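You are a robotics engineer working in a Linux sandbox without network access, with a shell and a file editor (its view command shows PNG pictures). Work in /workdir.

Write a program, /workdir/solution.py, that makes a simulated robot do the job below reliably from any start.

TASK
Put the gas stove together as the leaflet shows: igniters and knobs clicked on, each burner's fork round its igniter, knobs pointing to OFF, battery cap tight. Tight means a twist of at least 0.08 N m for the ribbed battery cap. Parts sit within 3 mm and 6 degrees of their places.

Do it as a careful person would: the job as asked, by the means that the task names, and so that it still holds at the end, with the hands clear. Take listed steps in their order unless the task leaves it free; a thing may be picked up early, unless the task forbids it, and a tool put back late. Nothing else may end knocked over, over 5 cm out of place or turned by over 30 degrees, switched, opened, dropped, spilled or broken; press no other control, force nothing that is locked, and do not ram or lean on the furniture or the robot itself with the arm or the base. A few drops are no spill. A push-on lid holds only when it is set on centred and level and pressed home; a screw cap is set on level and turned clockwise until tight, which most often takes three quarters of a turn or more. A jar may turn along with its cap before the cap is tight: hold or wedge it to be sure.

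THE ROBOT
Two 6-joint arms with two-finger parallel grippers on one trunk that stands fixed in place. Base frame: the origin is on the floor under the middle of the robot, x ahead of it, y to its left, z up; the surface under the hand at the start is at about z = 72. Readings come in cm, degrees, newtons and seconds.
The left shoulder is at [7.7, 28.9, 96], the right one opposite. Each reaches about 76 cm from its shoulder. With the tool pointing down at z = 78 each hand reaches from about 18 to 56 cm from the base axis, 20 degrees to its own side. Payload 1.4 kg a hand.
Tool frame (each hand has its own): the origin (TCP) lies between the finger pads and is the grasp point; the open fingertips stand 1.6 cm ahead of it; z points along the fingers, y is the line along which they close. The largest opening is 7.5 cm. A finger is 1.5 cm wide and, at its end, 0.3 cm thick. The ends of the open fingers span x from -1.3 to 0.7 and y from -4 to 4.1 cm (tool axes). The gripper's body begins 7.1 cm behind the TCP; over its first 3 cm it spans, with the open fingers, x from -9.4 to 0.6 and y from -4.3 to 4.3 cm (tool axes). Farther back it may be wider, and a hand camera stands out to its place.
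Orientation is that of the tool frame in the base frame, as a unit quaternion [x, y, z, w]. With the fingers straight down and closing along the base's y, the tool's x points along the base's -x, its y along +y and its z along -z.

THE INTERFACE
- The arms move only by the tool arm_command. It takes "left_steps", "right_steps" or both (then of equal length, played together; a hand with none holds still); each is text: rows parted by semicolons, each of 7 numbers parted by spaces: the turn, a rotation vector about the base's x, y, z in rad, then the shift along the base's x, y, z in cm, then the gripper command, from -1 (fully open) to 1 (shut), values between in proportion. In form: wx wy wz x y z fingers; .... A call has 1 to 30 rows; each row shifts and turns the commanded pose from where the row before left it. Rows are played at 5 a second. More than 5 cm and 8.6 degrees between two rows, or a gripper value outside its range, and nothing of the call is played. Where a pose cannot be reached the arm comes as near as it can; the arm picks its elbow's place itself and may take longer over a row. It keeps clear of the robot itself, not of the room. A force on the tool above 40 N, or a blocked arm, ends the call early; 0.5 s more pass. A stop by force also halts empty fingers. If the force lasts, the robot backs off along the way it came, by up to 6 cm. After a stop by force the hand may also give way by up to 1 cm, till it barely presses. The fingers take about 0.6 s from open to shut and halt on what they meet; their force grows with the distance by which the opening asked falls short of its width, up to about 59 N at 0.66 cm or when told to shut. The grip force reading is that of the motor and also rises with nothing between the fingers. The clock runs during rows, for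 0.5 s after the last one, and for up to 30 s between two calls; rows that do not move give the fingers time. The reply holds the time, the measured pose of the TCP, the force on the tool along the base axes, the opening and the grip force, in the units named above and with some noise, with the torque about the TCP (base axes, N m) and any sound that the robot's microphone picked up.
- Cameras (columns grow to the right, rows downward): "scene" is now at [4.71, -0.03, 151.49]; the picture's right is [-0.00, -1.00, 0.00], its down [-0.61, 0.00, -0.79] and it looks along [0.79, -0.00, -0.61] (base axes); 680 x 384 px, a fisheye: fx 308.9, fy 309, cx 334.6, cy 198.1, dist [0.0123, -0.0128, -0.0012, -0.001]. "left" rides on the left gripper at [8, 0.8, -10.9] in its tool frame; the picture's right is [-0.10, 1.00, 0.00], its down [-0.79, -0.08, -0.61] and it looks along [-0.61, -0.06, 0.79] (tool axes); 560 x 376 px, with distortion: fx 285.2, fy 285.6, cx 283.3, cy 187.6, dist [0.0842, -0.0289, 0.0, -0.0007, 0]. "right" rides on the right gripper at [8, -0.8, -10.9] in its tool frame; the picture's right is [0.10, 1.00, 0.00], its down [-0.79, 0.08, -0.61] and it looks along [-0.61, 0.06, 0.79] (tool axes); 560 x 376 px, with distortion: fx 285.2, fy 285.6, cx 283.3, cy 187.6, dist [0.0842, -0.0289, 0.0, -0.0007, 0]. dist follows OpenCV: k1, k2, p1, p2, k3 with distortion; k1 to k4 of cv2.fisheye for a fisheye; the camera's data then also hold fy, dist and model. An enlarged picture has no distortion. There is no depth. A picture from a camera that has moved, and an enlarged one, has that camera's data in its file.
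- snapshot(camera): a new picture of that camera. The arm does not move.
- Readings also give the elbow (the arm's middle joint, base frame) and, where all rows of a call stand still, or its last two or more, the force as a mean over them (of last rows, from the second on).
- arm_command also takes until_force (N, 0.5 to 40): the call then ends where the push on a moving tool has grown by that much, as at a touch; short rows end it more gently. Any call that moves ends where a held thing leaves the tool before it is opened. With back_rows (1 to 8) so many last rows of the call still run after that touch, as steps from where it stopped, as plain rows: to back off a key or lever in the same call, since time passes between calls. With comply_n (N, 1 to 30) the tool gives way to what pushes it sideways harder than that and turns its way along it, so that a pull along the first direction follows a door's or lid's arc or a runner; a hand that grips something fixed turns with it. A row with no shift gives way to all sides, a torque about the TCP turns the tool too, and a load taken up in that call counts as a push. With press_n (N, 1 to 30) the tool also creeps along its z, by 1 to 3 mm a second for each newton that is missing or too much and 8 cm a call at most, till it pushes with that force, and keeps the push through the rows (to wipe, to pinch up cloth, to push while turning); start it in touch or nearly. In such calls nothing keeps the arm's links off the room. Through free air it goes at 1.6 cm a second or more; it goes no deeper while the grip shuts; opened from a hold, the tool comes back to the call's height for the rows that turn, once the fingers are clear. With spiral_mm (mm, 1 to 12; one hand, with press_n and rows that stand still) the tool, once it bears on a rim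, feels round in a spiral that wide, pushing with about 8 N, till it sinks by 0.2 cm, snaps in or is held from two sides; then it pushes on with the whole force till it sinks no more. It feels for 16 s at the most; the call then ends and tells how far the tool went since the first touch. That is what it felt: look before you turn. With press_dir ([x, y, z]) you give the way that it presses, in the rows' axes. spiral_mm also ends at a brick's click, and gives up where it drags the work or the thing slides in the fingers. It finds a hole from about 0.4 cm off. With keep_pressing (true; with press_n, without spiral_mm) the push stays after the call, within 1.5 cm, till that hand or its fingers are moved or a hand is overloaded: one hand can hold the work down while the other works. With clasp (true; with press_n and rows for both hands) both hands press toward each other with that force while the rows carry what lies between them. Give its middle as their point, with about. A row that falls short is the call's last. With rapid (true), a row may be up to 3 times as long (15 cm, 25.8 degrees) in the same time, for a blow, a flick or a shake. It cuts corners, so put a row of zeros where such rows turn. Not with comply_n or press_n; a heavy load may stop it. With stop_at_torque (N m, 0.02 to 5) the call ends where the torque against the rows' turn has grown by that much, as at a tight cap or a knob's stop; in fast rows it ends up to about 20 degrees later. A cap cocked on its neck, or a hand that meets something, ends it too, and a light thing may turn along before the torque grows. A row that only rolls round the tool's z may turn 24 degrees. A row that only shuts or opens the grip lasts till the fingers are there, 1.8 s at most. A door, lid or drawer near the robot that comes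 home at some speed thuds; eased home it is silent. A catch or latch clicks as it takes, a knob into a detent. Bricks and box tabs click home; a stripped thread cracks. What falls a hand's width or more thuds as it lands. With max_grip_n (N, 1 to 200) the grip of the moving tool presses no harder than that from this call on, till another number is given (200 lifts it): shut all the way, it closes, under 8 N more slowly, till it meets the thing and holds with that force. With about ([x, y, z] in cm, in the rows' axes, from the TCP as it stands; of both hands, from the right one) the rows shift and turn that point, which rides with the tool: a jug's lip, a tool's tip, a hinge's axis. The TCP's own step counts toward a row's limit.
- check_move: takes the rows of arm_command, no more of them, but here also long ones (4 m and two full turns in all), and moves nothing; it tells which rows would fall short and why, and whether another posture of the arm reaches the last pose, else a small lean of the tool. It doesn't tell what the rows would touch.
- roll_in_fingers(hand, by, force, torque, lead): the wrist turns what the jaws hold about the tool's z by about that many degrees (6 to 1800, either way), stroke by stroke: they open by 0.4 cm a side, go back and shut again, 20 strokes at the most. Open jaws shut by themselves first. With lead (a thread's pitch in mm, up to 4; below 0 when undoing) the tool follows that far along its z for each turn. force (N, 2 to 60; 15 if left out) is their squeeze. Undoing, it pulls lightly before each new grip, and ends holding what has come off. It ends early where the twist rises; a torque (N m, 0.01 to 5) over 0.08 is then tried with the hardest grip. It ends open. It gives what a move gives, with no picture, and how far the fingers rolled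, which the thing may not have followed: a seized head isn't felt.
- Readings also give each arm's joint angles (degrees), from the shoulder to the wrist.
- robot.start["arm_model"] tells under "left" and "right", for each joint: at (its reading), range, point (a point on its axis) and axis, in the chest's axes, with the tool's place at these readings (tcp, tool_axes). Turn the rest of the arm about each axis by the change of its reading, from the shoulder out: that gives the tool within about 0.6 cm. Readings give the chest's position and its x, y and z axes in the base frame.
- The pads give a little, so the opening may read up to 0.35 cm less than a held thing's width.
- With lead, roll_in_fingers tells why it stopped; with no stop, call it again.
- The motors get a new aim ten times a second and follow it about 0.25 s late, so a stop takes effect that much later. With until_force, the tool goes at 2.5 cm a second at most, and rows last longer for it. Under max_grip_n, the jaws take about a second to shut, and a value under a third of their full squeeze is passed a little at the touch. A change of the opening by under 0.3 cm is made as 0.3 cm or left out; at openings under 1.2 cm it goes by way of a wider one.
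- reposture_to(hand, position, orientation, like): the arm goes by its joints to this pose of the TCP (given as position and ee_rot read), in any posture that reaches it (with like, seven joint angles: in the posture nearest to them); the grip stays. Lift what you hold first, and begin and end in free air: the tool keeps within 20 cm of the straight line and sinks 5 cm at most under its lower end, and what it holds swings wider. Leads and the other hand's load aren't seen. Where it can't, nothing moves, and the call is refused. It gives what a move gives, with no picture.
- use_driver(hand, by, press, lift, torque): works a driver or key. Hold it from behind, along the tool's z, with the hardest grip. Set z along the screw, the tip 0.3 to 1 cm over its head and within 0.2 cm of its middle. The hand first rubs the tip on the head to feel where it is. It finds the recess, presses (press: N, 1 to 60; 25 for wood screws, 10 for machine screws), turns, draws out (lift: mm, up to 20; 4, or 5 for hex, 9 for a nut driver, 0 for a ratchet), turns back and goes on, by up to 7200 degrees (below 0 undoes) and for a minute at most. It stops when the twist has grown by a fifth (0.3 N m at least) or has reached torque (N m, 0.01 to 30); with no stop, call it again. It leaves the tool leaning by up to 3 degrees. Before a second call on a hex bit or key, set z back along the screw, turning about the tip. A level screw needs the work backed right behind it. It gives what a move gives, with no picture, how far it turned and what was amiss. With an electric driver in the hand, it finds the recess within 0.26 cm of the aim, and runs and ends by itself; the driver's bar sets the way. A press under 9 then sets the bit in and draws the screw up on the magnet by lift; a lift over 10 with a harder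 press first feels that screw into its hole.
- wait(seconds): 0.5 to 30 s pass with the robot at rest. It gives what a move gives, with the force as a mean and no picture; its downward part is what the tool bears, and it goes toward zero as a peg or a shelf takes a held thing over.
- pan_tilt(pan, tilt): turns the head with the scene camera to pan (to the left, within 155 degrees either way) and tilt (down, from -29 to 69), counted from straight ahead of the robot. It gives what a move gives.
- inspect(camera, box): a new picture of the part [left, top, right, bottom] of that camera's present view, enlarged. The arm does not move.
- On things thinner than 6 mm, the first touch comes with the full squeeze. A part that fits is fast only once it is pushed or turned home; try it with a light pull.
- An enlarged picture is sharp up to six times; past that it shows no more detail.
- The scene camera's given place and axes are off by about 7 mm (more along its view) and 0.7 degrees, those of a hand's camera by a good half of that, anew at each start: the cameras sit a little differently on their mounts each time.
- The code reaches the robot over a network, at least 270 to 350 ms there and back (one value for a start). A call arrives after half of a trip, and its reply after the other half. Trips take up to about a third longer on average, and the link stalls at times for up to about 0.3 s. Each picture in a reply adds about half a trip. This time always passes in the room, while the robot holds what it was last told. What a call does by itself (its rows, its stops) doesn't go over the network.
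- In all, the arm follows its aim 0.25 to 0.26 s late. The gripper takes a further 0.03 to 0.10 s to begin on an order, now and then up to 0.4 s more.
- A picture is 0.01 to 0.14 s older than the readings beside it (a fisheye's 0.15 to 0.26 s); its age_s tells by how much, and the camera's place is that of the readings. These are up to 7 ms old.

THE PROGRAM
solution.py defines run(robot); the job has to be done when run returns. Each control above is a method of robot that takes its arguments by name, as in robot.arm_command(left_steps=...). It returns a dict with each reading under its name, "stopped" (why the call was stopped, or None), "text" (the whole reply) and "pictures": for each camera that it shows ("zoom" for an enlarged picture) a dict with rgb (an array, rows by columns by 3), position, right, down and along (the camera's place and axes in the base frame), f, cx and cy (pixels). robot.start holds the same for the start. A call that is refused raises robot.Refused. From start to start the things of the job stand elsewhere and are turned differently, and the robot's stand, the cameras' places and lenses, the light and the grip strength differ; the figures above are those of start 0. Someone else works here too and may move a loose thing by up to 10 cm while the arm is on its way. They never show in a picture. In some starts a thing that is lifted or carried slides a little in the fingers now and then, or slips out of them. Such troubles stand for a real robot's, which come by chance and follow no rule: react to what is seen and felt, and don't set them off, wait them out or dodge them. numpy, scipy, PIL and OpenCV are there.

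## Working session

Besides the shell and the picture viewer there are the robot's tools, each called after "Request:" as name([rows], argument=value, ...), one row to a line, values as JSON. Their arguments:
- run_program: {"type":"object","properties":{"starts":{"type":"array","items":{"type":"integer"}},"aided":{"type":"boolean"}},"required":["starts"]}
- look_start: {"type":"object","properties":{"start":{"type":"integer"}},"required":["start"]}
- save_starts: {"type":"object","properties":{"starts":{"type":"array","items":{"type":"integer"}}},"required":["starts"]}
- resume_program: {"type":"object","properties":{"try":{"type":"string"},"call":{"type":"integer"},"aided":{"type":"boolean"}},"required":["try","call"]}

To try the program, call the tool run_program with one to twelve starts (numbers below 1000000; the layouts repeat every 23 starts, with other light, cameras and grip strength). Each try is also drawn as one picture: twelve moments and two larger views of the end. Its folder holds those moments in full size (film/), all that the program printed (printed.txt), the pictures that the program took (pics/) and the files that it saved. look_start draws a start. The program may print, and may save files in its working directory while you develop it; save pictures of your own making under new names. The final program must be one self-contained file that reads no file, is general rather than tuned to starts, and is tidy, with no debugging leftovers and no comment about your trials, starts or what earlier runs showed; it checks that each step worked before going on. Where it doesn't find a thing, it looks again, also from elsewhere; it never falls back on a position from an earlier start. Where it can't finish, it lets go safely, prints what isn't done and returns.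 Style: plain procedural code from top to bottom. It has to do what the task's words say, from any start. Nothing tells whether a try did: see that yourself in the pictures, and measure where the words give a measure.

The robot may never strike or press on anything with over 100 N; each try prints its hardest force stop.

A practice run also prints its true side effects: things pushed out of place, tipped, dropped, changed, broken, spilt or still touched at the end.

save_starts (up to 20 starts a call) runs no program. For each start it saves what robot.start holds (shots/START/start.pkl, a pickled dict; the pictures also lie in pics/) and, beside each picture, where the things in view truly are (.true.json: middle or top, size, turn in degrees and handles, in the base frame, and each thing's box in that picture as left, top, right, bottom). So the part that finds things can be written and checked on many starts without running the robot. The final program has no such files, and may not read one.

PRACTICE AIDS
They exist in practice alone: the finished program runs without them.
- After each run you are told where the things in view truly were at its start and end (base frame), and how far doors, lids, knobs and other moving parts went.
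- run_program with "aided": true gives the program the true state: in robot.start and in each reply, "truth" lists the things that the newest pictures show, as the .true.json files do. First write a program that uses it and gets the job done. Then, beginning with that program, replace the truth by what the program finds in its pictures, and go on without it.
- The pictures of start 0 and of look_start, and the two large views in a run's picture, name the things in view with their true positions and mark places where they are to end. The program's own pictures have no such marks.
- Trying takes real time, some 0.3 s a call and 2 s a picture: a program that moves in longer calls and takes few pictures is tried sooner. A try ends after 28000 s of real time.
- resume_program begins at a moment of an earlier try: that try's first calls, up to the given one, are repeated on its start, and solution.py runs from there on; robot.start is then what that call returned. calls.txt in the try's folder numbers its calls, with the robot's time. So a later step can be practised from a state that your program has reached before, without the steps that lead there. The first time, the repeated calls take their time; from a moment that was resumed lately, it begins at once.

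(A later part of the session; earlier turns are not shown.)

```bash
cd /workdir; for s in 3 7 0 1; do echo "=== $s"; awk '/==  [45] drip/{p=1} /==  (6|7|8|9|1[0-9]|end)/{p=0} p' runs/023_start$s/notes.txt | cut -c1-170 | head -60; done
```

```text
=== 3
0|101 ==  4 drip ring -1 t 328
1|101 plan drip ring False 40.98 left 52.00
4|102 glide left 40.58 [-0.03,1.45,0.67,-1.1,0.02,-0.05] [-0.22,0.7,0.68,-0.19,0.6,0.38]
1|103 thing drip ring 0.89 [-0.14,-0.23,-0.04,0.35,-0.1,0.51] 0.52
4|104 glide left 41.05 [0.5,-1.45,0.8,-1.1,-0.8,0.78] [0.14,1.,-0.51,0.34,0.29,-0.28]
1|105 thing drip ring 0.92 [-0.01,-0.03,0.37,0.08,-0.04,0.17] 0.69
4|106 glide left 41.03 [0.5,-1.45,0.8,-1.1,-0.8,0.78] [-0.58,0.27,-0.63,0.79,0.35,0.36]
3|107 pulse [-0.,-0.8,0.] [-0.14,-0.59,-0.02]
3|108 pulse [0.,-0.53,0.] [-0.08,-0.27,0.08]
2|108 settled 2 off 0.12 dz -0.09 turn [0.62,-0.02,-1.23]
1|108 down [-0.62,0.02,1.23,-0.16,0.27,0.09] [-0.8,-0.9,1.]
1|110 gripped 0.77 [-0.55,0.83,1.16,0.03,-0.13,0.35] gap 0.65
4|111 glide left 41.12 [0.05,-1.45,0.8,1.1,-0.04,0.11] [0.1,0.74,-0.56,0.27,-0.11,-0.11]
4|113 glide left 49.36 [0.01,1.45,0.8,-1.1,0.02,0.01] [-0.23,-0.71,0.3,-0.13,-0.42,-0.09]
1|114 held 0.31 [2.64,0.66,-0.65,0.03,-0.19,0.09]
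1|114 held 0.37 [8.44,6.98,-6.48,0.14,-0.57,0.]
0|114 SETBACK the drip ring is not seen in the fingers
4|120 glide left 49.27 [0.5,1.45,-0.22,-1.1,0.3,-0.1] [-0.09,-1.01,0.2,0.84,-0.18,0.27]
1|121 held 0.33 [3.06,0.8,-0.86,0.02,-0.03,-0.05]
1|121 held 0.37 [8.08,7.68,-6.29,0.15,-0.59,-0.39]
0|121 SETBACK the drip ring is not seen in the fingers
4|127 glide left 49.33 [0.4,1.45,0.8,-1.1,-0.79,-0.66] [-0.13,-0.79,0.04,0.77,-0.41,0.24]
1|128 held 0.38 [2.89,0.34,-0.39,0.,-0.15,0.04]
1|128 held 0.40 [8.83,7.99,-7.29,0.14,-0.6,-0.14]
0|128 SETBACK the drip ring is not seen in the fingers
4|134 glide left 49.24 [0.43,1.45,0.8,-1.1,-0.17,-0.78] [-0.19,-0.84,0.27,0.59,-0.46,0.2]
1|135 held 0.31 [3.78,-0.22,0.88,0.1,-0.2,0.07]
1|135 held 0.35 [8.6,8.64,-7.96,0.15,-0.58,-0.11]
0|135 SETBACK the drip ring is not seen in the fingers
=== 7
0|91 ==  5 drip ring 1 t 292
1|91 plan drip ring False 31.81 right 52.00
4|92 glide right 35.64 [-0.2,1.45,0.8,-1.1,0.19,-0.31] [-0.49,0.15,1.34,-3.19,0.6,0.22]
1|93 thing drip ring 0.88 [0.35,0.38,0.03,0.03,0.45,-0.03] -0.03
4|94 glide right 34.46 [0.5,-1.45,0.8,-1.1,-0.8,0.78] [0.37,0.25,0.71,-0.79,0.44,0.31]
1|95 thing drip ring 0.90 [-0.03,-0.05,-3.84,0.02,0.09,0.06] 0.03
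4|96 glide right 33.86 [-0.5,-1.45,0.8,-1.1,-0.8,0.78] [-0.54,0.11,-0.69,0.87,0.6,-0.03]
3|97 pulse [0.,-0.69,0.] [-0.08,-0.42,-0.01]
2|97 settled 1 off 0.12 dz -0.13 turn [-0.01,-0.22,0.45]
1|97 down [0.01,0.22,-0.45,-0.12,-0.29,0.13] [1.4,-1.,-0.3]
1|99 gripped 0.78 [0.33,0.06,-0.66,-0.1,-0.02,0.34] gap 0.77
4|100 glide right 33.93 [0.07,-1.45,0.8,1.1,-0.06,0.12] [0.04,-0.23,0.97,-1.7,0.,0.28]
4|102 glide right 53.15 [0.5,1.45,0.8,-1.1,0.8,0.78] [0.44,0.76,0.14,1.07,0.24,-0.1]
1|103 held 0.29 [1.26,1.26,-0.02,0.27,-0.02,0.02]
1|103 held 0.91 [16.26,1.1,0.37,0.06,0.07,0.17]
1|104 stove 0.88 [-0.04,0.2,-0.28,0.08,-0.36,-0.31] [1.05,0.75,0.92,0.29,0.17,0.24]
3|105 pulse [-1.6,0.69,0.] [-0.18,0.17,0.06]
3|106 pulse [-1.6,0.74,0.] [0.,0.05,0.04]
3|107 pulse [-1.6,0.78,0.] [-0.09,0.06,-0.12]
3|108 pulse [-1.6,0.77,0.] [0.03,-0.05,0.01]
3|109 pulse [-1.6,0.69,0.] [0.,0.05,0.04]
3|110 pulse [-1.6,0.72,0.] [-0.1,0.09,-0.]
3|111 pulse [-1.6,0.67,0.] [-0.24,0.15,0.01]
3|112 pulse [-1.6,0.64,0.] [-0.16,0.22,-0.]
3|113 pulse [-1.6,0.59,0.] [-0.,-0.07,-0.05]
2|113 settled 8 off 1.52 dz -1.03 turn [4.74,-16.46,-1.03]
1|113    aimed off [-0.92,0.89,2.14] turn [1.73,17.03,1.03] F [-3.,-1.,1.] w 0.70 
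3|114 lower 1.79 2.54 2 52.61
1|115 stove 0.70 [-0.12,0.44,0.01,-0.06,-0.18,-0.43] [1.04,0.72,0.92,0.42,0.16,0.27]
1|116    entered off [-1.65,0.64,-0.26] turn [2.18,19.48,0.69] F [-2.,-1.,2.] w 0.75 TRUE-EST z 1.41 tilt 7
4|119 glide right 49.92 [0.08,-1.45,0.8,1.1,0.09,0.08] [-0.13,0.44,-0.02,0.11,-0.13,-0.11]
1|120 stove 0.81 [0.01,0.19,0.03,0.03,-0.23,-0.34] [1.17,0.82,0.97,0.44,0.18,0.3]
1|121 seated drip ring 0.41 [-1.81,0.56,-0.47,0.01,0.02,-0.42]
1|121    truth TRUE-EST z 0.70 tilt 10
=== 0
0|97 ==  5 drip ring 1 t 304
1|97 plan drip ring False 36.48 right 52.00
4|98 glide right 40.25 [0.09,1.45,0.7,-1.1,-0.07,0.17] [-0.36,-0.55,1.82,-1.68,0.74,0.27]
1|99 thing drip ring 0.93 [0.04,0.28,0.,0.44,-0.07,0.11] 0.14
4|100 glide right 41.05 [0.5,1.45,-0.8,-0.57,-0.8,0.78] [0.27,-0.28,1.27,-0.87,0.48,0.15]
1|101 thing drip ring 0.90 [0.03,0.03,-0.04,-0.02,0.01,0.04] 0.19
4|102 glide right 40.98 [0.5,-1.45,0.8,-1.1,-0.8,0.78] [-0.81,-0.67,0.63,-0.04,0.66,0.31]
3|103 pulse [-0.,-1.06,0.] [0.2,-0.92,0.1]
3|104 pulse [-0.,-0.6,0.] [0.,-0.34,0.01]
2|104 settled 2 off 0.12 dz -0.29 turn [-0.6,-0.03,1.56]
1|104 down [0.6,0.03,-1.56,-0.27,-0.39,0.28] [3.4,-3.,0.]
1|106 gripped 0.75 [0.84,1.02,-1.35,-0.14,-0.01,0.5] gap 0.90
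4|107 glide right 40.91 [0.01,-1.45,0.8,1.1,-0.01,0.03] [-0.,0.14,0.86,-1.01,-0.14,-0.04]
4|109 glide right 56.63 [0.5,1.45,0.8,-1.1,0.8,0.78] [0.7,0.98,0.5,1.07,0.43,0.17]
1|110 held 0.90 [1.73,0.03,0.44,-0.06,-0.02,-0.03]
1|110 held 0.91 [1.77,-0.12,0.58,-0.04,-0.03,-0.06]
1|111 stove 0.82 [0.,0.19,-0.45,0.24,-0.35,-0.14] [1.12,0.98,1.17,0.36,0.15,0.25]
4|112 glide right 57.48 [-0.5,1.45,0.8,-1.1,-0.64,-0.46] [0.17,0.06,-0.09,0.54,0.25,0.16]
2|112 settled 0 off 0.09 dz -0.53 turn [-0.05,0.2,0.13]
1|112    aimed off [0.12,0.08,1.63] turn [-0.03,-0.21,-0.13] F [1.,1.,2.] w 0.71 
3|113 lower 1.28 1.59 2 57.17
1|114 stove 0.86 [-0.29,0.48,-0.21,0.19,-0.26,-0.36] [1.26,0.93,1.23,0.63,0.12,0.38]
1|115    entered off [-0.23,0.02,0.35] turn [0.09,0.74,-0.47] F [-2.,0.,5.] w 0.75 TRUE-EST z -0.15 tilt 2
4|118 glide right 54.70 [-0.38,-1.45,0.8,-1.1,-0.49,-0.35] [0.01,0.7,-0.18,-0.36,0.07,0.19]
1|119 stove 0.84 [-0.11,0.24,-0.36,0.32,-0.4,-0.1] [1.05,0.96,0.93,0.56,0.13,0.36]
1|120 seated drip ring 0.87 [-0.09,-0.02,-0.,-0.08,-0.05,-0.03]
1|120    truth TRUE-EST z 0.00 tilt 0
=== 1
0|88 ==  4 drip ring -1 t 293
1|88 plan drip ring False 37.96 left 52.00
4|89 glide left 39.20 [0.02,1.45,0.44,-1.1,-0.02,0.04] [-0.12,0.61,0.57,-1.78,0.81,0.28]
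1|90 thing drip ring 0.90 [-0.31,0.12,0.03,0.48,-0.05,0.32] 0.31
4|91 glide left 39.42 [0.5,-1.45,0.8,-1.1,-0.8,0.78] [0.41,0.28,0.38,-0.6,0.5,0.14]
1|92 thing drip ring 0.91 [0.07,-0.05,0.08,0.05,0.07,0.07] 0.38
4|93 glide left 39.28 [0.5,-1.45,0.8,-1.1,-0.8,0.78] [-0.44,0.04,-0.29,0.56,0.74,0.22]
3|94 pulse [-0.,-1.03,0.] [0.07,-0.73,0.12]
3|95 pulse [-0.,-0.48,0.] [0.12,-0.36,-0.06]
2|95 settled 2 off 0.09 dz -0.13 turn [0.69,-0.24,-0.97]
1|95 down [-0.69,0.24,0.97,-0.19,0.17,0.12] [0.3,-1.7,0.7]
1|97 gripped 0.76 [-0.59,0.41,1.03,-0.13,0.02,0.27] gap 0.74
4|98 glide left 39.19 [0.03,-1.45,0.8,1.1,-0.03,0.06] [-0.05,-0.17,1.13,-1.06,0.23,0.05]
4|100 glide left 54.12 [0.5,1.45,0.8,-1.1,0.8,0.78] [0.66,1.05,0.25,1.52,0.16,-0.07]
1|101 held 0.90 [-2.6,2.09,-3.31,-0.1,0.01,0.08]
1|101 held 0.90 [-2.61,1.85,-3.55,-0.07,0.01,0.09]
1|102 stove 0.87 [-0.28,0.2,0.19,0.12,0.4,-0.03] [1.16,1.06,1.25,0.37,0.15,0.27]
4|103 glide left 54.44 [-0.23,1.45,0.8,-1.1,0.8,-0.78] [0.03,0.4,0.2,1.31,0.4,0.21]
3|104 pulse [-1.6,-0.3,0.] [0.21,-0.52,-0.31]
3|105 pulse [-1.6,0.11,0.] [-0.1,0.2,0.15]
3|106 pulse [-1.6,0.,0.] [-1.4,-0.09,-0.1]
2|106 settled 3 off 0.07 dz -0.22 turn [-0.01,0.15,0.07]
1|106    aimed off [0.01,-0.04,1.32] turn [0.05,-0.14,-0.07] F [-2.,1.,-1.] w 0.72 
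3|107 lower 0.97 1.19 2 54.42
1|108 stove 0.89 [-0.07,0.49,-0.01,0.05,0.33,-0.14] [1.19,0.92,1.24,0.61,0.15,0.35]
1|109    entered off [-0.3,0.08,0.42] turn [-0.34,0.69,0.22] F [-4.,-0.,5.] w 0.72 TRUE-EST z -0.22 tilt 2
4|112 glide left 52.02 [-0.5,-1.45,0.8,-1.1,-0.8,-0.78] [-0.12,0.15,-0.24,0.19,0.15,0.09]
1|113 stove 0.87 [-0.11,0.15,-0.01,0.16,0.4,-0.01] [1.14,1.03,0.9,0.56,0.14,0.4]
1|114 seated drip ring 0.85 [-0.17,0.03,0.,-0.04,-0.08,-0.02]
1|114    truth TRUE-EST z 0.00 tilt 0
```

```bash
cd /workdir; for d in runs/01[6-9]* runs/02*; do awk -v d=$d '/plan drip/{p=1; print d, $0} /plan /&&!/drip/{p=0} p&&/gripped|held|thing drip|seated|truth|SETB/{print "     ",$0}' $d/notes.txt | cut -c1-150 | head -24; done 2>/dev/null | head -150; grep -H "held" runs/023*/notes.txt | awk '{print}' | cut -c1-120 | head -80
```

```text
runs/017_start0 1|153 plan drip ring 33.22 left 30.00
      1|156 thing drip ring 0.94 [0.,0.15,-0.04,-0.02,0.11,-0.08] -0.08
      1|158 thing drip ring 0.80 [-0.04,0.13,-0.05,-0.02,0.09,-0.12] -0.20
      1|169 gripped 1.90 [-0.21,-1.25,-0.11,-0.39,0.22,0.46]
      1|170 STOP stopped in row 4 (left hand): the held thing left the tool; the commanded pose is now the measured one
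runs/020_start3 1|39 plan drip ring False 34.41 left 52.00
      1|41 thing drip ring 0.90 [-0.49,0.16,2.31,0.02,-0.15,0.12] 0.11
      1|43 thing drip ring 0.90 [-0.03,0.06,1.33,0.03,-0.08,0.03] 0.14
      1|63 gripped 0.00 [-3.08,-7.99,-6.4,0.29,-0.08,6.5] nib 4.81
      0|63 SETBACK the drip ring is not in the fingers
runs/020_start3 1|68 plan drip ring False 29.35 right 52.00
      1|71 thing drip ring 0.90 [0.01,0.05,-0.,-0.24,0.19,-0.04] -0.04
      1|73 thing drip ring 0.91 [0.,0.06,-0.03,0.03,0.11,0.] -0.04
      1|93 gripped 0.00 [-5.26,-6.42,-4.54,-7.08,-18.96,22.55] nib 31.07
      0|93 SETBACK the drip ring is not in the fingers
runs/021_start3 1|39 plan drip ring False 40.76 left 52.00
      1|41 thing drip ring 0.21 [0.1,-0.01,-0.01,0.1,-0.42,0.02] 0.02
      0|41 SETBACK the drip ring is not where it was
runs/021_start3 1|46 plan drip ring False 33.79 left 52.00
      1|49 thing drip ring 0.88 [0.33,0.55,1.79,0.2,0.18,-0.29] -0.27
      1|51 thing drip ring 0.90 [0.05,0.09,-3.36,0.06,-0.04,-0.08] -0.35
      1|64 gripped 0.65 [-2.06,0.11,0.3,-0.07,0.38,0.27] nib 1.62
      1|67 held 0.91 [0.94,1.21,1.,0.13,0.11,0.12]
      1|84 seated drip ring 0.84 [-0.17,-0.03,0.,0.11,-0.09,0.01]
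runs/022_start3 1|97 plan drip ring False 40.72 left 52.00
      1|99 thing drip ring 0.71 [-0.26,-0.51,4.64,0.95,-0.28,0.22] 0.20
      1|101 thing drip ring 0.93 [0.09,0.17,-2.65,-0.07,-0.18,0.39] 0.59
      1|115 gripped 0.79 [-3.75,2.92,1.43,0.22,0.03,0.1] gap 0.63
      1|118 held 0.32 [-2.1,-1.62,1.19,-0.18,-0.2,-0.]
      1|118 held 0.34 [-2.52,-4.92,2.07,-0.26,-0.26,-0.16]
      1|171 seated drip ring 0.45 [-4.06,1.36,-0.02,-0.09,-0.08,-0.7]
runs/022_start7 1|95 plan drip ring False 32.31 right 52.00
      1|97 thing drip ring 0.88 [0.37,0.31,0.01,-0.05,0.46,-0.09] -0.07
      1|99 thing drip ring 0.89 [0.03,0.02,-0.04,0.09,-0.02,0.04] -0.03
      1|106 gripped 0.78 [2.29,0.72,-0.78,-0.01,-0.1,0.22] gap 0.76
      1|108 STOP stopped in row 24 (right hand): the held thing left the tool; the commanded pose is now the measured one
      0|108 SETBACK stopped in row 24 (right hand): the held thing left the tool; the commanded pose is now the measured one
runs/022_start7 1|152 plan drip ring False 50.89 left 52.00
      1|154 thing drip ring 0.95 [-0.21,0.02,-0.04,0.25,-0.25,-0.02] -0.03
      1|156 thing drip ring 0.96 [-0.01,0.05,-0.12,-0.02,0.03,0.] -0.02
      1|163 gripped 0.65 [-2.21,-0.07,-1.07,-0.09,0.09,0.12] gap 0.72
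      1|166 held 0.93 [2.44,-0.82,1.71,0.1,0.12,-0.01]
      1|166 held 0.94 [2.47,-0.56,1.89,0.06,0.12,0.01]
      1|182 seated drip ring 0.91 [-0.1,0.02,-0.,-0.01,-0.06,-0.05]
runs/023_start0 1|97 plan drip ring False 36.48 right 52.00
      1|99 thing drip ring 0.93 [0.04,0.28,0.,0.44,-0.07,0.11] 0.14
      1|101 thing drip ring 0.90 [0.03,0.03,-0.04,-0.02,0.01,0.04] 0.19
      1|106 gripped 0.75 [0.84,1.02,-1.35,-0.14,-0.01,0.5] gap 0.90
      1|110 held 0.90 [1.73,0.03,0.44,-0.06,-0.02,-0.03]
      1|110 held 0.91 [1.77,-0.12,0.58,-0.04,-0.03,-0.06]
      1|120 seated drip ring 0.87 [-0.09,-0.02,-0.,-0.08,-0.05,-0.03]
      1|120    truth TRUE-EST z 0.00 tilt 0
runs/023_start1 1|88 plan drip ring False 37.96 left 52.00
      1|90 thing drip ring 0.90 [-0.31,0.12,0.03,0.48,-0.05,0.32] 0.31
      1|92 thing drip ring 0.91 [0.07,-0.05,0.08,0.05,0.07,0.07] 0.38
      1|97 gripped 0.76 [-0.59,0.41,1.03,-0.13,0.02,0.27] gap 0.74
      1|101 held 0.90 [-2.6,2.09,-3.31,-0.1,0.01,0.08]
      1|101 held 0.90 [-2.61,1.85,-3.55,-0.07,0.01,0.09]
      1|114 seated drip ring 0.85 [-0.17,0.03,0.,-0.04,-0.08,-0.02]
      1|114    truth TRUE-EST z 0.00 tilt 0
runs/023_start3 1|101 plan drip ring False 40.98 left 52.00
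      1|103 thing drip ring 0.89 [-0.14,-0.23,-0.04,0.35,-0.1,0.51] 0.52
      1|105 thing drip ring 0.92 [-0.01,-0.03,0.37,0.08,-0.04,0.17] 0.69
      1|110 gripped 0.77 [-0.55,0.83,1.16,0.03,-0.13,0.35] gap 0.65
      1|114 held 0.31 [2.64,0.66,-0.65,0.03,-0.19,0.09]
      1|114 held 0.37 [8.44,6.98,-6.48,0.14,-0.57,0.]
      0|114 SETBACK the drip ring is not seen in the fingers
      1|121 held 0.33 [3.06,0.8,-0.86,0.02,-0.03,-0.05]
      1|121 held 0.37 [8.08,7.68,-6.29,0.15,-0.59,-0.39]
      0|121 SETBACK the drip ring is not seen in the fingers
      1|128 held 0.38 [2.89,0.34,-0.39,0.,-0.15,0.04]
      1|128 held 0.40 [8.83,7.99,-7.29,0.14,-0.6,-0.14]
      0|128 SETBACK the drip ring is not seen in the fingers
      1|135 held 0.31 [3.78,-0.22,0.88,0.1,-0.2,0.07]
      1|135 held 0.35 [8.6,8.64,-7.96,0.15,-0.58,-0.11]
      0|135 SETBACK the drip ring is not seen in the fingers
runs/023_start7 1|91 plan drip ring False 31.81 right 52.00
      1|93 thing drip ring 0.88 [0.35,0.38,0.03,0.03,0.45,-0.03] -0.03
      1|95 thing drip ring 0.90 [-0.03,-0.05,-3.84,0.02,0.09,0.06] 0.03
      1|99 gripped 0.78 [0.33,0.06,-0.66,-0.1,-0.02,0.34] gap 0.77
      1|103 held 0.29 [1.26,1.26,-0.02,0.27,-0.02,0.02]
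      1|103 held 0.91 [16.26,1.1,0.37,0.06,0.07,0.17]
      1|121 seated drip ring 0.41 [-1.81,0.56,-0.47,0.01,0.02,-0.42]
      1|121    truth TRUE-EST z 0.70 tilt 10
runs/023_start0/notes.txt:1|49 held 0.87 [0.63,0.23,-0.44,-0.05,0.02,0.01]
runs/023_start0/notes.txt:1|49 held 0.85 [0.68,0.5,-0.47,-0.06,0.02,0.03]
runs/023_start0/notes.txt:1|83 held 0.78 [-1.04,-1.3,0.86,0.09,0.01,-0.06]
runs/023_start0/notes.txt:1|83 held 0.83 [-0.29,0.08,0.1,0.11,0.03,-0.13]
runs/023_start0/notes.txt:1|110 held 0.90 [1.73,0.03,0.44,-0.06,-0.02,-0.03]
runs/023_start0/notes.txt:1|110 held 0.91 [1.77,-0.12,0.58,-0.04,-0.03,-0.06]
runs/023_start0/notes.txt:1|131 held 0.84 [-0.27,0.15,0.02,0.08,0.01,-0.02]
runs/023_start0/notes.txt:1|131 held 0.81 [-0.28,0.16,0.01,0.05,0.02,0.02]
runs/023_start0/notes.txt:1|157 held 0.28 [-0.57,2.56,0.58,0.11,-0.03,-0.09]
runs/023_start0/notes.txt:1|157 held 0.91 [-0.04,-0.32,0.06,0.3,0.02,0.45]
runs/023_start0/notes.txt:1|180 held 0.85 [-0.21,-2.72,0.23,-0.18,0.02,0.]
runs/023_start0/notes.txt:1|180 held 0.87 [-0.21,-2.49,0.23,-0.08,0.01,-0.16]
runs/023_start0/notes.txt:1|204 held 0.86 [0.01,0.07,-0.,0.08,-0.,0.]
runs/023_start0/notes.txt:1|204 held 0.86 [0.01,0.06,-0.,0.01,0.01,0.11]
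runs/023_start0/notes.txt:1|255 held 0.95 [-0.54,0.81,-0.3,0.24,-0.01,-0.03]
runs/023_start0/notes.txt:1|255 held 0.95 [-0.54,0.87,-0.35,0.07,0.01,0.22]
runs/023_start1/notes.txt:1|51 held 0.85 [-0.33,0.46,0.19,0.01,-0.,0.06]
runs/023_start1/notes.txt:1|51 held 0.87 [-0.37,1.07,0.2,-0.03,-0.,0.12]
runs/023_start1/notes.txt:1|76 held 0.84 [0.02,1.16,-0.02,0.05,-0.,0.04]
runs/023_start1/notes.txt:1|76 held 0.85 [0.2,1.41,0.23,0.03,-0.,0.07]
runs/023_start1/notes.txt:1|101 held 0.90 [-2.6,2.09,-3.31,-0.1,0.01,0.08]
runs/023_start1/notes.txt:1|101 held 0.90 [-2.61,1.85,-3.55,-0.07,0.01,0.09]
runs/023_start1/notes.txt:1|124 held 0.77 [-0.01,0.32,-0.67,0.16,0.01,-0.04]
runs/023_start1/notes.txt:1|124 held 0.77 [-0.02,0.3,-0.66,0.12,0.01,0.02]
runs/023_start1/notes.txt:1|151 held 0.91 [-0.08,0.21,0.06,0.05,0.,-0.02]
runs/023_start1/notes.txt:1|151 held 0.90 [-0.08,0.21,0.06,0.04,0.,-0.]
runs/023_start1/notes.txt:1|179 held 0.63 [-0.04,-1.2,0.03,-0.18,-0.01,0.1]
runs/023_start1/notes.txt:1|179 held 0.69 [-0.04,-1.76,0.03,-0.25,-0.02,0.21]
runs/023_start1/notes.txt:1|207 held 0.85 [-0.12,0.12,0.02,0.08,0.,0.]
runs/023_start1/notes.txt:1|207 held 0.85 [-0.11,0.12,0.02,0.05,0.,0.06]
runs/023_start1/notes.txt:1|244 held 0.94 [-0.15,1.59,-0.17,0.23,0.01,-0.02]
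runs/023_start1/notes.txt:1|244 held 0.97 [-0.15,2.1,-0.25,0.09,-0.,0.2]
runs/023_start3/notes.txt:1|50 held 0.89 [0.03,0.11,-0.01,-0.01,0.,-0.04]
runs/023_start3/notes.txt:1|50 held 0.64 [5.32,-0.98,-1.13,0.07,-0.22,-0.17]
runs/023_start3/notes.txt:1|88 held 0.98 [-0.07,0.52,0.04,-0.,-0.01,-0.]
runs/023_start3/notes.txt:1|88 held 0.99 [-0.06,0.57,0.05,-0.,-0.01,-0.01]
runs/023_start3/notes.txt:1|114 held 0.31 [2.64,0.66,-0.65,0.03,-0.19,0.09]
runs/023_start3/notes.txt:1|114 held 0.37 [8.44,6.98,-6.48,0.14,-0.57,0.]
runs/023_start3/notes.txt:1|121 held 0.33 [3.06,0.8,-0.86,0.02,-0.03,-0.05]
runs/023_start3/notes.txt:1|121 held 0.37 [8.08,7.68,-6.29,0.15,-0.59,-0.39]
runs/023_start3/notes.txt:1|128 held 0.38 [2.89,0.34,-0.39,0.,-0.15,0.04]
runs/023_start3/notes.txt:1|128 held 0.40 [8.83,7.99,-7.29,0.14,-0.6,-0.14]
runs/023_start3/notes.txt:1|135 held 0.31 [3.78,-0.22,0.88,0.1,-0.2,0.07]
runs/023_start3/notes.txt:1|135 held 0.35 [8.6,8.64,-7.96,0.15,-0.58,-0.11]
runs/023_start7/notes.txt:1|48 held 0.74 [-0.05,0.38,0.02,0.01,0.04,0.06]
runs/023_start7/notes.txt:1|48 held 0.83 [-0.02,1.03,0.01,-0.04,0.04,0.13]
runs/023_start7/notes.txt:1|78 held 0.69 [-0.07,1.4,0.06,0.02,0.06,0.01]
runs/023_start7/notes.txt:1|78 held 0.69 [0.91,1.6,1.48,0.01,0.07,0.03]
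runs/023_start7/notes.txt:1|103 held 0.29 [1.26,1.26,-0.02,0.27,-0.02,0.02]
runs/023_start7/notes.txt:1|103 held 0.91 [16.26,1.1,0.37,0.06,0.07,0.17]
runs/023_start7/notes.txt:1|132 held 0.78 [-0.08,0.3,-0.01,0.19,0.03,-0.03]
runs/023_start7/notes.txt:1|132 held 0.81 [-0.09,0.32,-0.01,0.09,0.04,0.11]
runs/023_start7/notes.txt:1|161 held 0.91 [0.08,0.15,-0.06,0.2,0.04,-0.04]
runs/023_start7/notes.txt:1|161 held 0.91 [0.1,0.13,-0.03,0.1,0.05,0.1]
runs/023_start7/notes.txt:1|184 held 0.72 [0.31,-0.47,-0.21,0.03,0.04,-0.01]
runs/023_start7/notes.txt:1|184 held 0.69 [0.21,-0.73,-0.14,-0.02,0.05,0.08]
```

```bash
cd /workdir; for s in 0 1; do echo "=== $s"; grep -v "^3|.*pulse" runs/023_start$s/notes.txt | awk '/==  /{p=1} p' | grep -v "held\|stove\|truth" | cut -c1-150; done | head -230
```

```text
=== 0
0|38 ==  1 igniter 1 t 159
1|38 plan igniter False 35.66 right 35.00
4|39 glide right 46.64 [0.33,1.45,0.8,-1.1,0.31,0.43] [0.21,0.43,0.12,-0.05,0.03,0.18]
1|40 thing igniter 0.97 [0.19,-0.05,-0.86,0.11,-0.86,-0.05] 0.97
4|41 glide right 46.60 [-0.5,1.45,0.8,-1.1,-0.23,-0.13] [0.06,0.24,-0.15,0.22,0.1,0.1]
1|42 thing igniter 0.94 [-0.06,0.06,-2.54,0.18,-0.18,-0.13] 0.84
2|43 settled 1 off 0.10 dz -0.88 turn [-0.21,1.56,-2.06]
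3|44 lower 0.88 1.29 1.00 46.20
1|44 down [-0.87,-0.26,1.97,-0.15,-0.09,-0.41] [-1.5,-2.2,2.1]
1|46 gripped 0.92 [0.48,-0.45,2.08,-0.46,-0.04,-0.3] gap -0.51
4|47 glide right 45.72 [-0.08,-1.45,-0.8,1.1,-0.08,-0.11] [-0.06,0.31,0.18,0.57,-0.01,-0.15]
4|48 glide right 61.51 [0.2,1.45,0.8,-1.1,0.18,0.25] [-0.04,0.22,0.25,0.01,0.03,-0.11]
4|51 glide right 62.10 [0.01,1.45,0.8,-1.1,-0.8,0.78] [-0.13,-0.42,0.27,-0.35,-0.17,0.09]
2|54 settled 3 off 0.02 dz -0.91 turn [-1.,0.48,-0.14]
1|54    aimed off [0.24,0.01,1.88] turn [0.71,-0.86,0.14] F [1.,1.,0.] w 0.92 
3|55 lower 1.66 1.08 2 61.71
1|57    entered off [-0.05,0.29,0.97] turn [0.73,-0.11,0.31] F [-8.,-4.,6.] w 0.92 TRUE-EST z -4.07 tilt 0
4|58 glide right 61.31 [-0.05,-1.45,-0.8,1.1,-0.04,-0.06] [-0.04,0.77,0.21,0.28,-0.03,0.02]
4|59 glide right 62.12 [0.09,0.75,0.8,-1.1,0.8,-0.45] [0.06,0.36,-0.86,0.36,0.03,0.14]
2|63 settled 4 off 0.03 dz -0.94 turn [-0.28,0.45,0.2]
1|63    aimed off [0.24,-0.01,1.91] turn [0.06,-0.52,-0.2] F [-0.,-0.,-1.] w 0.92 
3|64 lower 1.69 1.69 2 61.79
1|66    entered off [-0.05,0.,0.11] turn [0.02,0.5,-0.15] F [-1.,-0.,4.] w 0.92 TRUE-EST z -3.21 tilt 0
1|67 HEARD heard: snap
1|68    pushed 16 off [0.09,-0.03,0.17] turn [-0.01,0.15,-0.15] F [1.,0.,2.] w 0.92 TRUE-EST z -3.27 tilt 0
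4|71 glide right 61.45 [-0.08,-1.45,-0.8,1.1,-0.07,-0.11] [-0.09,0.42,0.57,0.21,-0.02,0.1]
1|73 seated igniter 0.82 [0.67,0.35,-0.,-0.01,0.01,-0.]
0|73 ==  3 mixer tube 1 t 246
1|73 plan mixer tube False 40.69 right 40.00
4|74 glide right 44.51 [0.18,1.45,0.8,-1.1,0.18,0.22] [0.07,0.71,-0.08,-0.29,-0.12,-0.05]
1|75 thing mixer tube 0.93 [-0.11,0.15,-6.7,0.04,-0.94,-0.15] 0.46
4|76 glide right 44.44 [0.34,1.45,0.8,-1.1,0.8,0.78] [-0.04,0.51,0.15,-0.64,-0.27,0.18]
1|77 thing mixer tube 0.81 [-0.29,0.3,1.85,0.02,0.02,-0.02] 0.44
2|77 settled 0 off 0.08 dz -0.48 turn [-1.09,1.07,1.87]
3|78 lower 0.48 1.05 1.00 43.96
1|78 down [0.27,0.14,-1.85,-0.2,-0.13,-0.57] [-0.5,-0.6,2.3]
1|80 gripped 1.70 [-0.92,-0.09,-1.63,-0.66,0.,-0.34] gap -0.68
4|81 glide right 43.48 [-0.09,-1.45,-0.8,1.1,-0.09,-0.11] [-0.12,0.43,0.34,0.17,0.01,-0.11]
4|82 glide right 64.31 [0.18,1.45,0.8,-1.1,0.18,0.21] [0.2,0.54,-0.07,0.12,0.16,-0.03]
4|85 glide right 64.69 [0.38,1.45,-0.8,1.1,0.8,-0.78] [-0.08,0.15,0.13,0.58,0.01,-0.21]
2|87 settled 2 off 0.03 dz -0.66 turn [-0.68,0.3,-0.35]
1|87    aimed off [0.15,0.02,2.61] turn [0.5,-0.55,0.35] F [-6.,-3.,-1.] w 1.70 
3|88 lower 1.41 2.08 2 64.75
1|90    entered off [-0.07,0.05,0.6] turn [0.5,0.2,0.38] F [-4.,-1.,1.] w 1.70 TRUE-EST z 0.00 tilt 1
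4|91 glide right 64.82 [0.01,1.45,0.8,-1.1,0.01,0.02] [0.04,0.02,-0.83,0.7,-0.04,0.07]
1|92    lowered off [0.04,0.12,0.37] turn [0.58,0.09,0.4] F [2.,0.,9.] w 1.70 TRUE-EST z 0.13 tilt 1
4|95 glide right 64.60 [-0.08,-1.45,-0.8,1.1,-0.08,-0.1] [-0.08,0.38,0.28,0.19,-0.01,-0.02]
1|97 seated mixer tube 0.72 [-0.29,-1.24,-0.08,0.05,0.05,-0.01]
0|97 ==  5 drip ring 1 t 304
1|97 plan drip ring False 36.48 right 52.00
4|98 glide right 40.25 [0.09,1.45,0.7,-1.1,-0.07,0.17] [-0.36,-0.55,1.82,-1.68,0.74,0.27]
1|99 thing drip ring 0.93 [0.04,0.28,0.,0.44,-0.07,0.11] 0.14
4|100 glide right 41.05 [0.5,1.45,-0.8,-0.57,-0.8,0.78] [0.27,-0.28,1.27,-0.87,0.48,0.15]
1|101 thing drip ring 0.90 [0.03,0.03,-0.04,-0.02,0.01,0.04] 0.19
4|102 glide right 40.98 [0.5,-1.45,0.8,-1.1,-0.8,0.78] [-0.81,-0.67,0.63,-0.04,0.66,0.31]
2|104 settled 2 off 0.12 dz -0.29 turn [-0.6,-0.03,1.56]
1|104 down [0.6,0.03,-1.56,-0.27,-0.39,0.28] [3.4,-3.,0.]
1|106 gripped 0.75 [0.84,1.02,-1.35,-0.14,-0.01,0.5] gap 0.90
4|107 glide right 40.91 [0.01,-1.45,0.8,1.1,-0.01,0.03] [-0.,0.14,0.86,-1.01,-0.14,-0.04]
4|109 glide right 56.63 [0.5,1.45,0.8,-1.1,0.8,0.78] [0.7,0.98,0.5,1.07,0.43,0.17]
4|112 glide right 57.48 [-0.5,1.45,0.8,-1.1,-0.64,-0.46] [0.17,0.06,-0.09,0.54,0.25,0.16]
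2|112 settled 0 off 0.09 dz -0.53 turn [-0.05,0.2,0.13]
1|112    aimed off [0.12,0.08,1.63] turn [-0.03,-0.21,-0.13] F [1.,1.,2.] w 0.71 
3|113 lower 1.28 1.59 2 57.17
1|115    entered off [-0.23,0.02,0.35] turn [0.09,0.74,-0.47] F [-2.,0.,5.] w 0.75 TRUE-EST z -0.15 tilt 2
4|118 glide right 54.70 [-0.38,-1.45,0.8,-1.1,-0.49,-0.35] [0.01,0.7,-0.18,-0.36,0.07,0.19]
1|120 seated drip ring 0.87 [-0.09,-0.02,-0.,-0.08,-0.05,-0.03]
0|120 ==  7 small burner head 1 t 372
1|120 plan small burner head False 60.19 right 40.00
4|121 glide right 50.95 [0.18,1.45,0.8,-1.1,0.17,0.23] [0.22,0.54,0.36,-0.61,0.14,0.41]
1|122 thing small burner head 0.84 [0.19,-0.04,-0.46,0.17,0.22,-0.05] -0.06
4|123 glide right 51.70 [0.12,1.45,-0.41,-1.1,0.43,0.64] [-0.01,0.46,0.05,-0.73,0.06,0.15]
1|124 thing small burner head 0.81 [-0.13,0.28,-0.02,0.04,-0.01,-0.02] -0.07
2|125 settled 1 off 0.08 dz -0.54 turn [-0.21,1.27,-0.02]
3|126 lower 1.09 0.61 1.50 51.40
1|126 down [0.27,-0.63,-0.16,0.06,-0.04,-0.08] [-3.5,-0.9,9.3]
1|128 gripped 4.42 [0.19,0.82,-0.,0.06,0.03,-0.05] gap -0.07
4|129 glide right 51.18 [-0.06,-1.45,-0.29,1.1,-0.06,-0.08] [0.03,0.36,0.02,0.31,0.05,0.06]
4|130 glide right 65.39 [0.5,1.45,-0.8,-1.1,0.8,0.78] [0.42,0.18,-1.17,-0.48,0.05,0.27]
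4|133 glide right 65.40 [-0.5,1.45,0.8,-1.1,0.8,-0.33] [0.02,0.12,0.,-0.45,0.17,0.]
2|137 settled 4 off 0.05 dz -0.36 turn [0.31,0.54,0.29]
1|137    aimed off [0.04,0.02,2.41] turn [-0.5,-0.37,-0.29] F [-2.,-1.,-1.] w 4.42 
3|138 lower 1.11 1.51 2 64.84
1|140    entered off [-0.29,0.03,0.96] turn [-0.68,0.64,-0.4] F [2.,1.,2.] w 4.42 TRUE-EST z -0.02 tilt 1
4|141 glide right 64.91 [0.02,1.45,0.8,-1.1,0.02,0.03] [0.02,-0.05,0.21,-0.47,-0.03,0.06]
1|142    lowered off [-0.19,0.07,0.02] turn [-0.6,0.33,-0.4] F [-2.,-2.,6.] w 4.42 TRUE-EST z 0.02 tilt 0
4|145 glide right 64.34 [-0.08,-1.45,-0.8,1.1,-0.08,-0.1] [-0.02,0.55,1.19,-0.57,0.01,-0.03]
1|147 seated small burner head 0.77 [-0.02,-0.15,-0.47,-0.01,-0.04,0.01]
0|147 ==  9 small flame ring 1 t 453
1|147 plan small flame ring False 45.63 right 45.00
4|148 glide right 40.44 [0.16,1.45,0.8,-1.1,0.17,0.17] [0.18,0.87,0.18,-0.24,0.08,-0.19]
1|149 thing small flame ring 0.89 [-0.07,0.16,-1.5,0.05,-0.08,-0.17] -0.14
4|150 glide right 41.03 [0.24,1.45,-0.8,-1.1,0.8,0.78] [-0.03,0.86,0.24,-0.85,0.05,0.05]
1|151 thing small flame ring 0.80 [-0.05,0.11,-3.58,0.03,0.03,-0.] -0.15
2|151 settled 0 off 0.03 dz -0.37 turn [-0.13,1.03,-3.51]
3|152 lower 0.92 0.57 1.50 40.81
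1|152 down [0.11,-0.5,3.59,-0.04,-0.06,-0.21] [-5.,-2.4,12.3]
1|154 gripped 4.32 [2.57,1.01,2.51,0.12,0.,-0.12] gap -0.22
4|155 glide right 40.68 [-0.08,-1.45,0.63,1.1,-0.09,-0.09] [-0.05,0.53,0.12,0.18,-0.,-0.01]
4|156 glide right 64.55 [0.5,1.45,0.8,-1.1,-0.38,-0.31] [0.12,0.35,0.81,-0.68,-0.22,-0.06]
2|160 settled 2 off 0.04 dz -0.86 turn [-0.81,0.79,-0.21]
1|160    aimed off [0.2,-0.04,1.36] turn [0.41,-1.06,0.21] F [0.,1.,0.] w 4.28 
3|161 lower 1.61 1.45 2 64.70
1|163    entered off [-0.17,0.11,0.06] turn [0.39,0.05,0.26] F [-1.,-1.,4.] w 4.28 TRUE-EST z 0.03 tilt 0
4|166 glide right 64.41 [-0.08,-1.45,-0.8,1.1,-0.09,-0.09] [-0.05,0.55,0.79,-0.33,0.09,0.11]
1|168 seated small flame ring 0.91 [-0.15,0.01,-0.17,-0.12,-0.07,0.05]
0|168 ==  11 small burner cap 1 t 527
1|168 plan small burner cap False 72.98 right 45.00
4|169 glide right 31.40 [0.23,1.45,0.8,-1.1,0.07,0.48] [0.26,0.98,0.41,-0.97,-0.42,0.39]
1|170 thing small burner cap 0.72 [-0.14,0.12,-0.14,0.15,-0.41,0.11] 0.12
4|171 glide right 32.08 [-0.5,1.45,0.8,-1.1,0.8,-0.78] [0.11,0.95,-0.01,-0.44,-0.31,0.2]
1|172 thing small burner cap 0.72 [0.19,0.35,-0.36,-0.09,-0.1,-0.02] 0.10
2|174 settled 2 off 0.10 dz -0.47 turn [0.5,1.59,-0.45]
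3|175 lower 1.02 0.66 1.50 31.55
1|175 down [-1.69,-0.94,0.44,0.,-0.02,-0.21] [-4.,-0.4,12.2]
1|177 gripped 4.56 [0.26,2.41,0.28,0.04,-0.29,-0.04] gap -0.21
4|178 glide right 31.68 [-0.11,-1.45,-0.67,1.1,-0.03,-0.25] [0.01,0.25,0.05,-0.01,0.27,-0.12]
4|179 glide right 64.22 [-0.06,1.45,0.8,-1.1,-0.8,-0.78] [0.29,0.54,0.86,-0.29,-0.08,0.03]
2|184 settled 3 off 0.07 dz -1.14 turn [-0.26,3.45,1.08]
1|184    aimed off [0.16,0.02,1.64] turn [-1.15,-3.26,-1.08] F [2.,1.,0.] w 4.56 
3|185 lower 1.89 1.16 2 64.56
1|187    entered off [-0.06,-0.12,0.72] turn [-1.03,-2.68,-1.18] F [-4.,-2.,5.] w 4.56 TRUE-EST z -0.13 tilt 2
4|190 glide right 64.32 [-0.08,-1.45,-0.8,1.1,-0.1,-0.09] [-0.01,0.41,0.77,-0.17,0.14,0.02]
1|192 seated small burner cap 0.77 [0.63,0.23,-0.,-0.23,-0.08,0.08]
0|192 ==  13 bezel 1 t 605
1|192 plan bezel False 16.13 right 15.00
4|193 glide right 37.01 [0.33,1.45,0.8,-1.1,0.13,0.5] [0.25,0.49,0.64,-0.92,0.2,0.31]
1|194 thing bezel 0.87 [-0.04,0.03,-0.37,-0.15,-0.01,-0.03] -0.03
4|195 glide right 37.56 [-0.12,1.45,0.8,-1.1,-0.14,0.53] [-0.03,0.7,0.27,-0.96,-0.02,0.11]
1|196 thing bezel 0.88 [0.01,0.05,1.18,0.02,-0.04,-0.06] -0.09
2|198 settled 2 off 0.07 dz -0.39 turn [-0.02,0.7,1.25]
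3|199 lower 0.94 0.36 1.50 37.12
1|199 down [-0.06,-0.35,-1.27,-0.02,0.02,0.02] [-4.1,-2.9,10.7]
1|201 gripped 4.45 [-0.5,0.18,-1.17,0.03,-0.07,-0.01] gap 0.02
4|202 glide right 36.71 [-0.08,-1.45,-0.8,1.1,-0.03,-0.13] [-0.12,0.54,0.14,0.35,-0.07,-0.09]
4|203 glide right 54.95 [0.44,1.45,-0.8,-1.1,0.09,0.31] [0.06,0.01,-0.78,-0.88,-0.11,0.24]
4|206 glide right 54.36 [0.3,1.45,0.8,-1.1,0.63,-0.29] [-0.1,-0.11,1.65,-0.89,-0.01,0.09]
2|215 settled 8 off 0.12 dz 0.41 turn [-0.69,-0.08,0.24]
1|215    aimed off [-0.17,-0.11,0.29] turn [0.64,-0.25,-0.24] F [-2.,-2.,-0.] w 4.45 
3|216 lower 0.33 0.21 2 54.33
1|218    entered off [-0.17,0.03,0.22] turn [0.47,-0.15,-0.14] F [-0.,-1.,5.] w 4.45 TRUE-EST z -0.22 tilt 1
4|221 glide right 53.83 [-0.07,-1.45,-0.8,1.1,-0.03,-0.1] [-0.07,0.07,1.62,-0.38,-0.01,0.09]
1|223 seated bezel 0.82 [-0.22,-0.07,0.,-0.04,-0.04,0.09]
0|223 ==  16 knob 1 t 724
1|223 plan knob True 48.03 right 30.00
4|224 glide right 60.98 [0.15,1.45,0.8,-1.1,0.12,0.21] [-0.14,-0.25,2.08,-1.03,0.18,0.04]
1|225 thing knob 0.88 [-0.09,-0.09,-2.36,0.45,0.13,0.04] 0.05
4|226 glide right 62.20 [0.5,1.45,-0.8,-1.1,0.8,0.78] [0.15,-0.24,0.87,-0.56,-0.16,0.22]
1|227 thing knob 0.72 [-0.14,0.04,0.37,0.01,-0.05,0.02] 0.07
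2|236 settled 8 off 0.25 dz -0.21 turn [0.22,1.78,0.7]
3|237 lower 0.75 0.22 1.50 62.35
1|237 down [-0.19,-1.67,-0.81,0.32,-0.06,-0.04] [4.4,0.5,8.3]
1|239 gripped 3.37 [-0.29,1.78,-0.59,0.25,-0.01,-0.15] gap -0.06
4|240 glide right 61.67 [-0.05,-1.45,-0.8,1.1,-0.04,-0.06] [-0.03,1.24,-0.01,0.58,-0.05,0.1]
4|241 glide right 50.87 [0.26,1.45,0.8,-1.1,0.16,0.4] [0.44,1.01,-0.53,0.05,-0.12,0.2]
3|242 lower 0.97 0.40 1.50 50.89
4|245 glide right 50.72 [-0.1,-1.45,-0.8,1.1,-0.06,-0.16] [-0.09,0.03,0.59,-0.19,0.06,-0.02]
0|245 ==  fetched t 790
1|245 plan knob False 30.04 right 20.00
4|246 glide right 50.67 [-0.5,1.45,0.8,-1.1,-0.8,-0.78] [0.11,0.71,0.22,-0.51,-0.06,-0.01]
1|247 thing knob 0.80 [-0.21,-0.09,-2.8,0.03,-0.05,-0.01] 6.19
4|248 glide right 51.07 [0.15,1.45,0.8,-1.1,0.8,0.78] [0.19,0.5,-0.23,-0.23,-0.27,0.04]
1|249 thing knob 0.75 [-0.09,-0.09,-0.,-0.05,0.16,-0.08] 6.11
2|249 settled 0 off 0.14 dz -0.53 turn [-0.61,0.67,-0.24]
3|250 lower 1.08 0.35 1.50 50.97
1|250 down [0.55,-0.36,0.35,0.16,0.19,0.18] [-4.1,-2.,5.6]
1|252 gripped 1.02 [0.48,0.6,0.05,0.23,-0.22,-0.08] gap 0.19
4|253 glide right 50.51 [-0.06,-1.45,-0.8,1.1,-0.03,-0.09] [-0.03,0.37,1.2,-0.46,-0.02,-0.07]
4|254 glide right 54.58 [0.15,1.45,0.8,-1.1,0.08,0.22] [0.23,0.66,-0.5,-0.14,-0.03,0.25]
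4|257 glide right 54.61 [0.04,-1.45,0.8,-1.1,0.8,0.51] [0.,0.37,0.36,0.17,-0.26,0.11]
2|265 settled 8 off 0.26 dz -0.15 turn [0.12,0.01,-0.05]
1|265    aimed off [-0.2,0.11,0.95] turn [-0.11,0.05,0.05] F [-1.,-1.,1.] w 1.02 
3|266 lower 0.90 0.20 2 54.51
1|268    entered off [-0.24,0.09,0.84] turn [-0.11,0.16,0.04] F [-2.,-2.,7.] w 1.02 
4|269 glide right 53.99 [-0.05,-1.45,-0.8,1.1,-0.03,-0.08] [-0.06,0.43,0.55,0.33,0.03,-0.01]
4|270 glide right 54.73 [-0.08,-0.09,0.8,-1.1,-0.41,-0.06] [-0.,0.33,0.08,0.06,0.08,0.07]
2|270 settled 0 off 0.05 dz -0.43 turn [-0.15,0.38,0.09]
1|270    aimed off [0.08,-0.02,1.23] turn [-0.04,-0.41,-0.09] F [6.,3.,3.] w 1.02 
3|271 lower 1.18 0.28 2 54.65
1|273    entered off [-0.05,0.08,0.97] turn [-0.12,-0.16,0.04] F [-4.,-3.,6.] w 1.02 
4|274 glide right 54.31 [-0.05,-1.45,-0.8,1.1,-0.03,-0.08] [0.02,0.34,0.62,-0.07,0.16,0.06]
4|275 glide right 54.61 [-0.13,0.67,0.8,-1.1,-0.78,-0.09] [-0.03,0.29,0.73,-0.24,-0.08,0.06]
2|284 settled 8 off 0.17 dz -0.17 turn [0.34,0.31,0.01]
1|284    aimed off [0.09,0.03,0.98] turn [-0.45,-0.12,-0.01] F [-2.,-1.,0.] w 1.02 
3|285 lower 0.93 0.23 2 54.57
1|287    entered off [0.02,0.03,0.74] turn [-0.43,0.02,0.03] F [-6.,-4.,6.] w 1.02 
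4|288 glide right 54.10 [-0.05,-1.45,-0.8,1.1,-0.03,-0.08] [-0.03,0.51,0.78,-0.06,0.11,0.04]
4|289 glide right 54.48 [-0.25,-1.45,0.8,-1.1,-0.8,-0.1] [-0.08,0.41,0.37,-0.43,0.12,-0.01]
2|291 settled 2 off 0.03 dz -0.11 turn [0.01,0.41,-0.1]
1|291    aimed off [-0.13,0.02,0.91] turn [-0.2,-0.36,0.1] F [-0.,-1.,0.] w 1.02 
3|292 lower 0.86 0.70 2 54.43
1|294    entered off [-0.22,0.06,0.19] turn [-0.3,0.11,0.05] F [-2.,-2.,5.] w 1.02 
1|296    pushed 16 off [-0.13,-0.,0.32] turn [-0.24,-0.02,-0.08] F [-2.,-2.,3.] w 1.02 
1|297 HEARD heard: snap
1|298    pushed 20 off [-0.11,-0.01,0.24] turn [-0.34,-0.22,-0.08] F [0.,0.,3.] w 1.02 
4|301 glide right 54.01 [-0.09,-1.45,-0.8,1.1,-0.05,-0.14] [-0.04,1.09,0.32,0.31,0.,-0.02]
1|303 seated knob 0.81 [-0.45,-0.08,-0.3,-0.01,-0.02,0.01]
0|303 ==  end t 1008
4|304 glide right 23.19 [-0.5,0.,0.,0.,0.,0.] [-0.39,0.43,-0.21,-0.01,0.51,-0.58]
=== 1
0|38 ==  0 igniter -1 t 156
1|38 plan igniter False 30.97 left 30.00
4|39 glide right 22.92 [-0.5,0.,0.,0.,0.,0.] [-0.29,-0.82,-0.27,0.41,0.48,0.24]
4|40 glide left 39.34 [0.11,1.45,0.8,-1.1,0.08,0.14] [0.48,0.64,0.04,0.02,-0.11,0.39]
1|41 thing igniter 0.96 [-0.13,-0.11,0.24,0.08,-0.28,-0.01] 0.98
4|42 glide left 39.80 [-0.1,1.45,0.8,-1.1,0.8,0.22] [0.03,0.17,0.52,-0.3,0.04,-0.12]
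1|43 thing igniter 0.83 [0.06,-0.03,1.32,0.06,0.01,-0.06] 0.92
2|45 settled 2 off 0.10 dz -0.70 turn [0.34,1.45,1.52]
3|46 lower 0.70 1.00 1.00 39.55
1|46 down [0.37,-0.18,-1.53,-0.24,0.05,-0.29] [-1.3,0.3,1.9]
1|48 gripped 0.92 [-0.58,-0.12,-1.6,-0.37,0.1,-0.15] gap -0.31
4|49 glide left 39.15 [-0.05,-1.45,-0.8,1.1,-0.04,-0.07] [0.11,-0.06,0.58,-0.01,0.15,0.14]
4|50 glide left 57.93 [0.07,1.45,0.8,-1.1,0.05,0.09] [-0.02,-0.24,0.91,-0.33,0.13,0.24]
4|53 glide left 58.46 [-0.07,1.45,0.8,-1.1,-0.8,-0.43] [0.,0.06,-0.04,-0.03,0.02,0.08]
2|53 settled 0 off 0.03 dz -0.76 turn [0.25,0.77,-0.07]
1|53    aimed off [0.27,-0.01,1.73] turn [-0.04,-0.81,0.07] F [1.,-1.,2.] w 0.92 
3|54 lower 1.51 1.68 2 58.14
1|56    entered off [-0.1,0.02,0.13] turn [0.08,0.3,0.22] F [-2.,1.,3.] w 0.92 TRUE-EST z -0.03 tilt 0
1|58    pushed 16 off [0.06,0.06,0.21] turn [0.13,0.08,0.09] F [0.,-0.,1.] w 0.92 TRUE-EST z -0.11 tilt 0
1|59 HEARD heard: snap
1|60    pushed 20 off [0.04,0.13,0.07] turn [0.13,-0.17,0.19] F [-1.,1.,2.] w 0.92 TRUE-EST z -0.07 tilt 0
4|63 glide left 57.99 [-0.04,-1.45,-0.8,1.1,-0.03,-0.05] [-0.04,0.14,0.49,-0.02,0.06,0.09]
1|65 seated igniter 0.93 [0.52,-0.23,-0.01,-0.01,0.01,0.01]
0|65 ==  2 mixer tube -1 t 235
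1|65 plan mixer tube False 36.15 left 35.00
4|66 glide left 35.57 [0.12,1.45,0.8,-1.1,0.11,0.15] [0.17,0.69,0.1,-0.04,0.09,0.09]
1|67 thing mixer tube 0.97 [0.,0.18,-6.93,-0.1,-0.27,0.01] 0.60
4|68 glide left 36.03 [-0.5,1.45,0.8,-1.1,-0.8,-0.78] [-0.26,0.32,0.51,-0.5,-0.12,0.1]
1|69 thing mixer tube 0.95 [0.03,0.24,1.49,0.1,0.01,-0.06] 0.53
```

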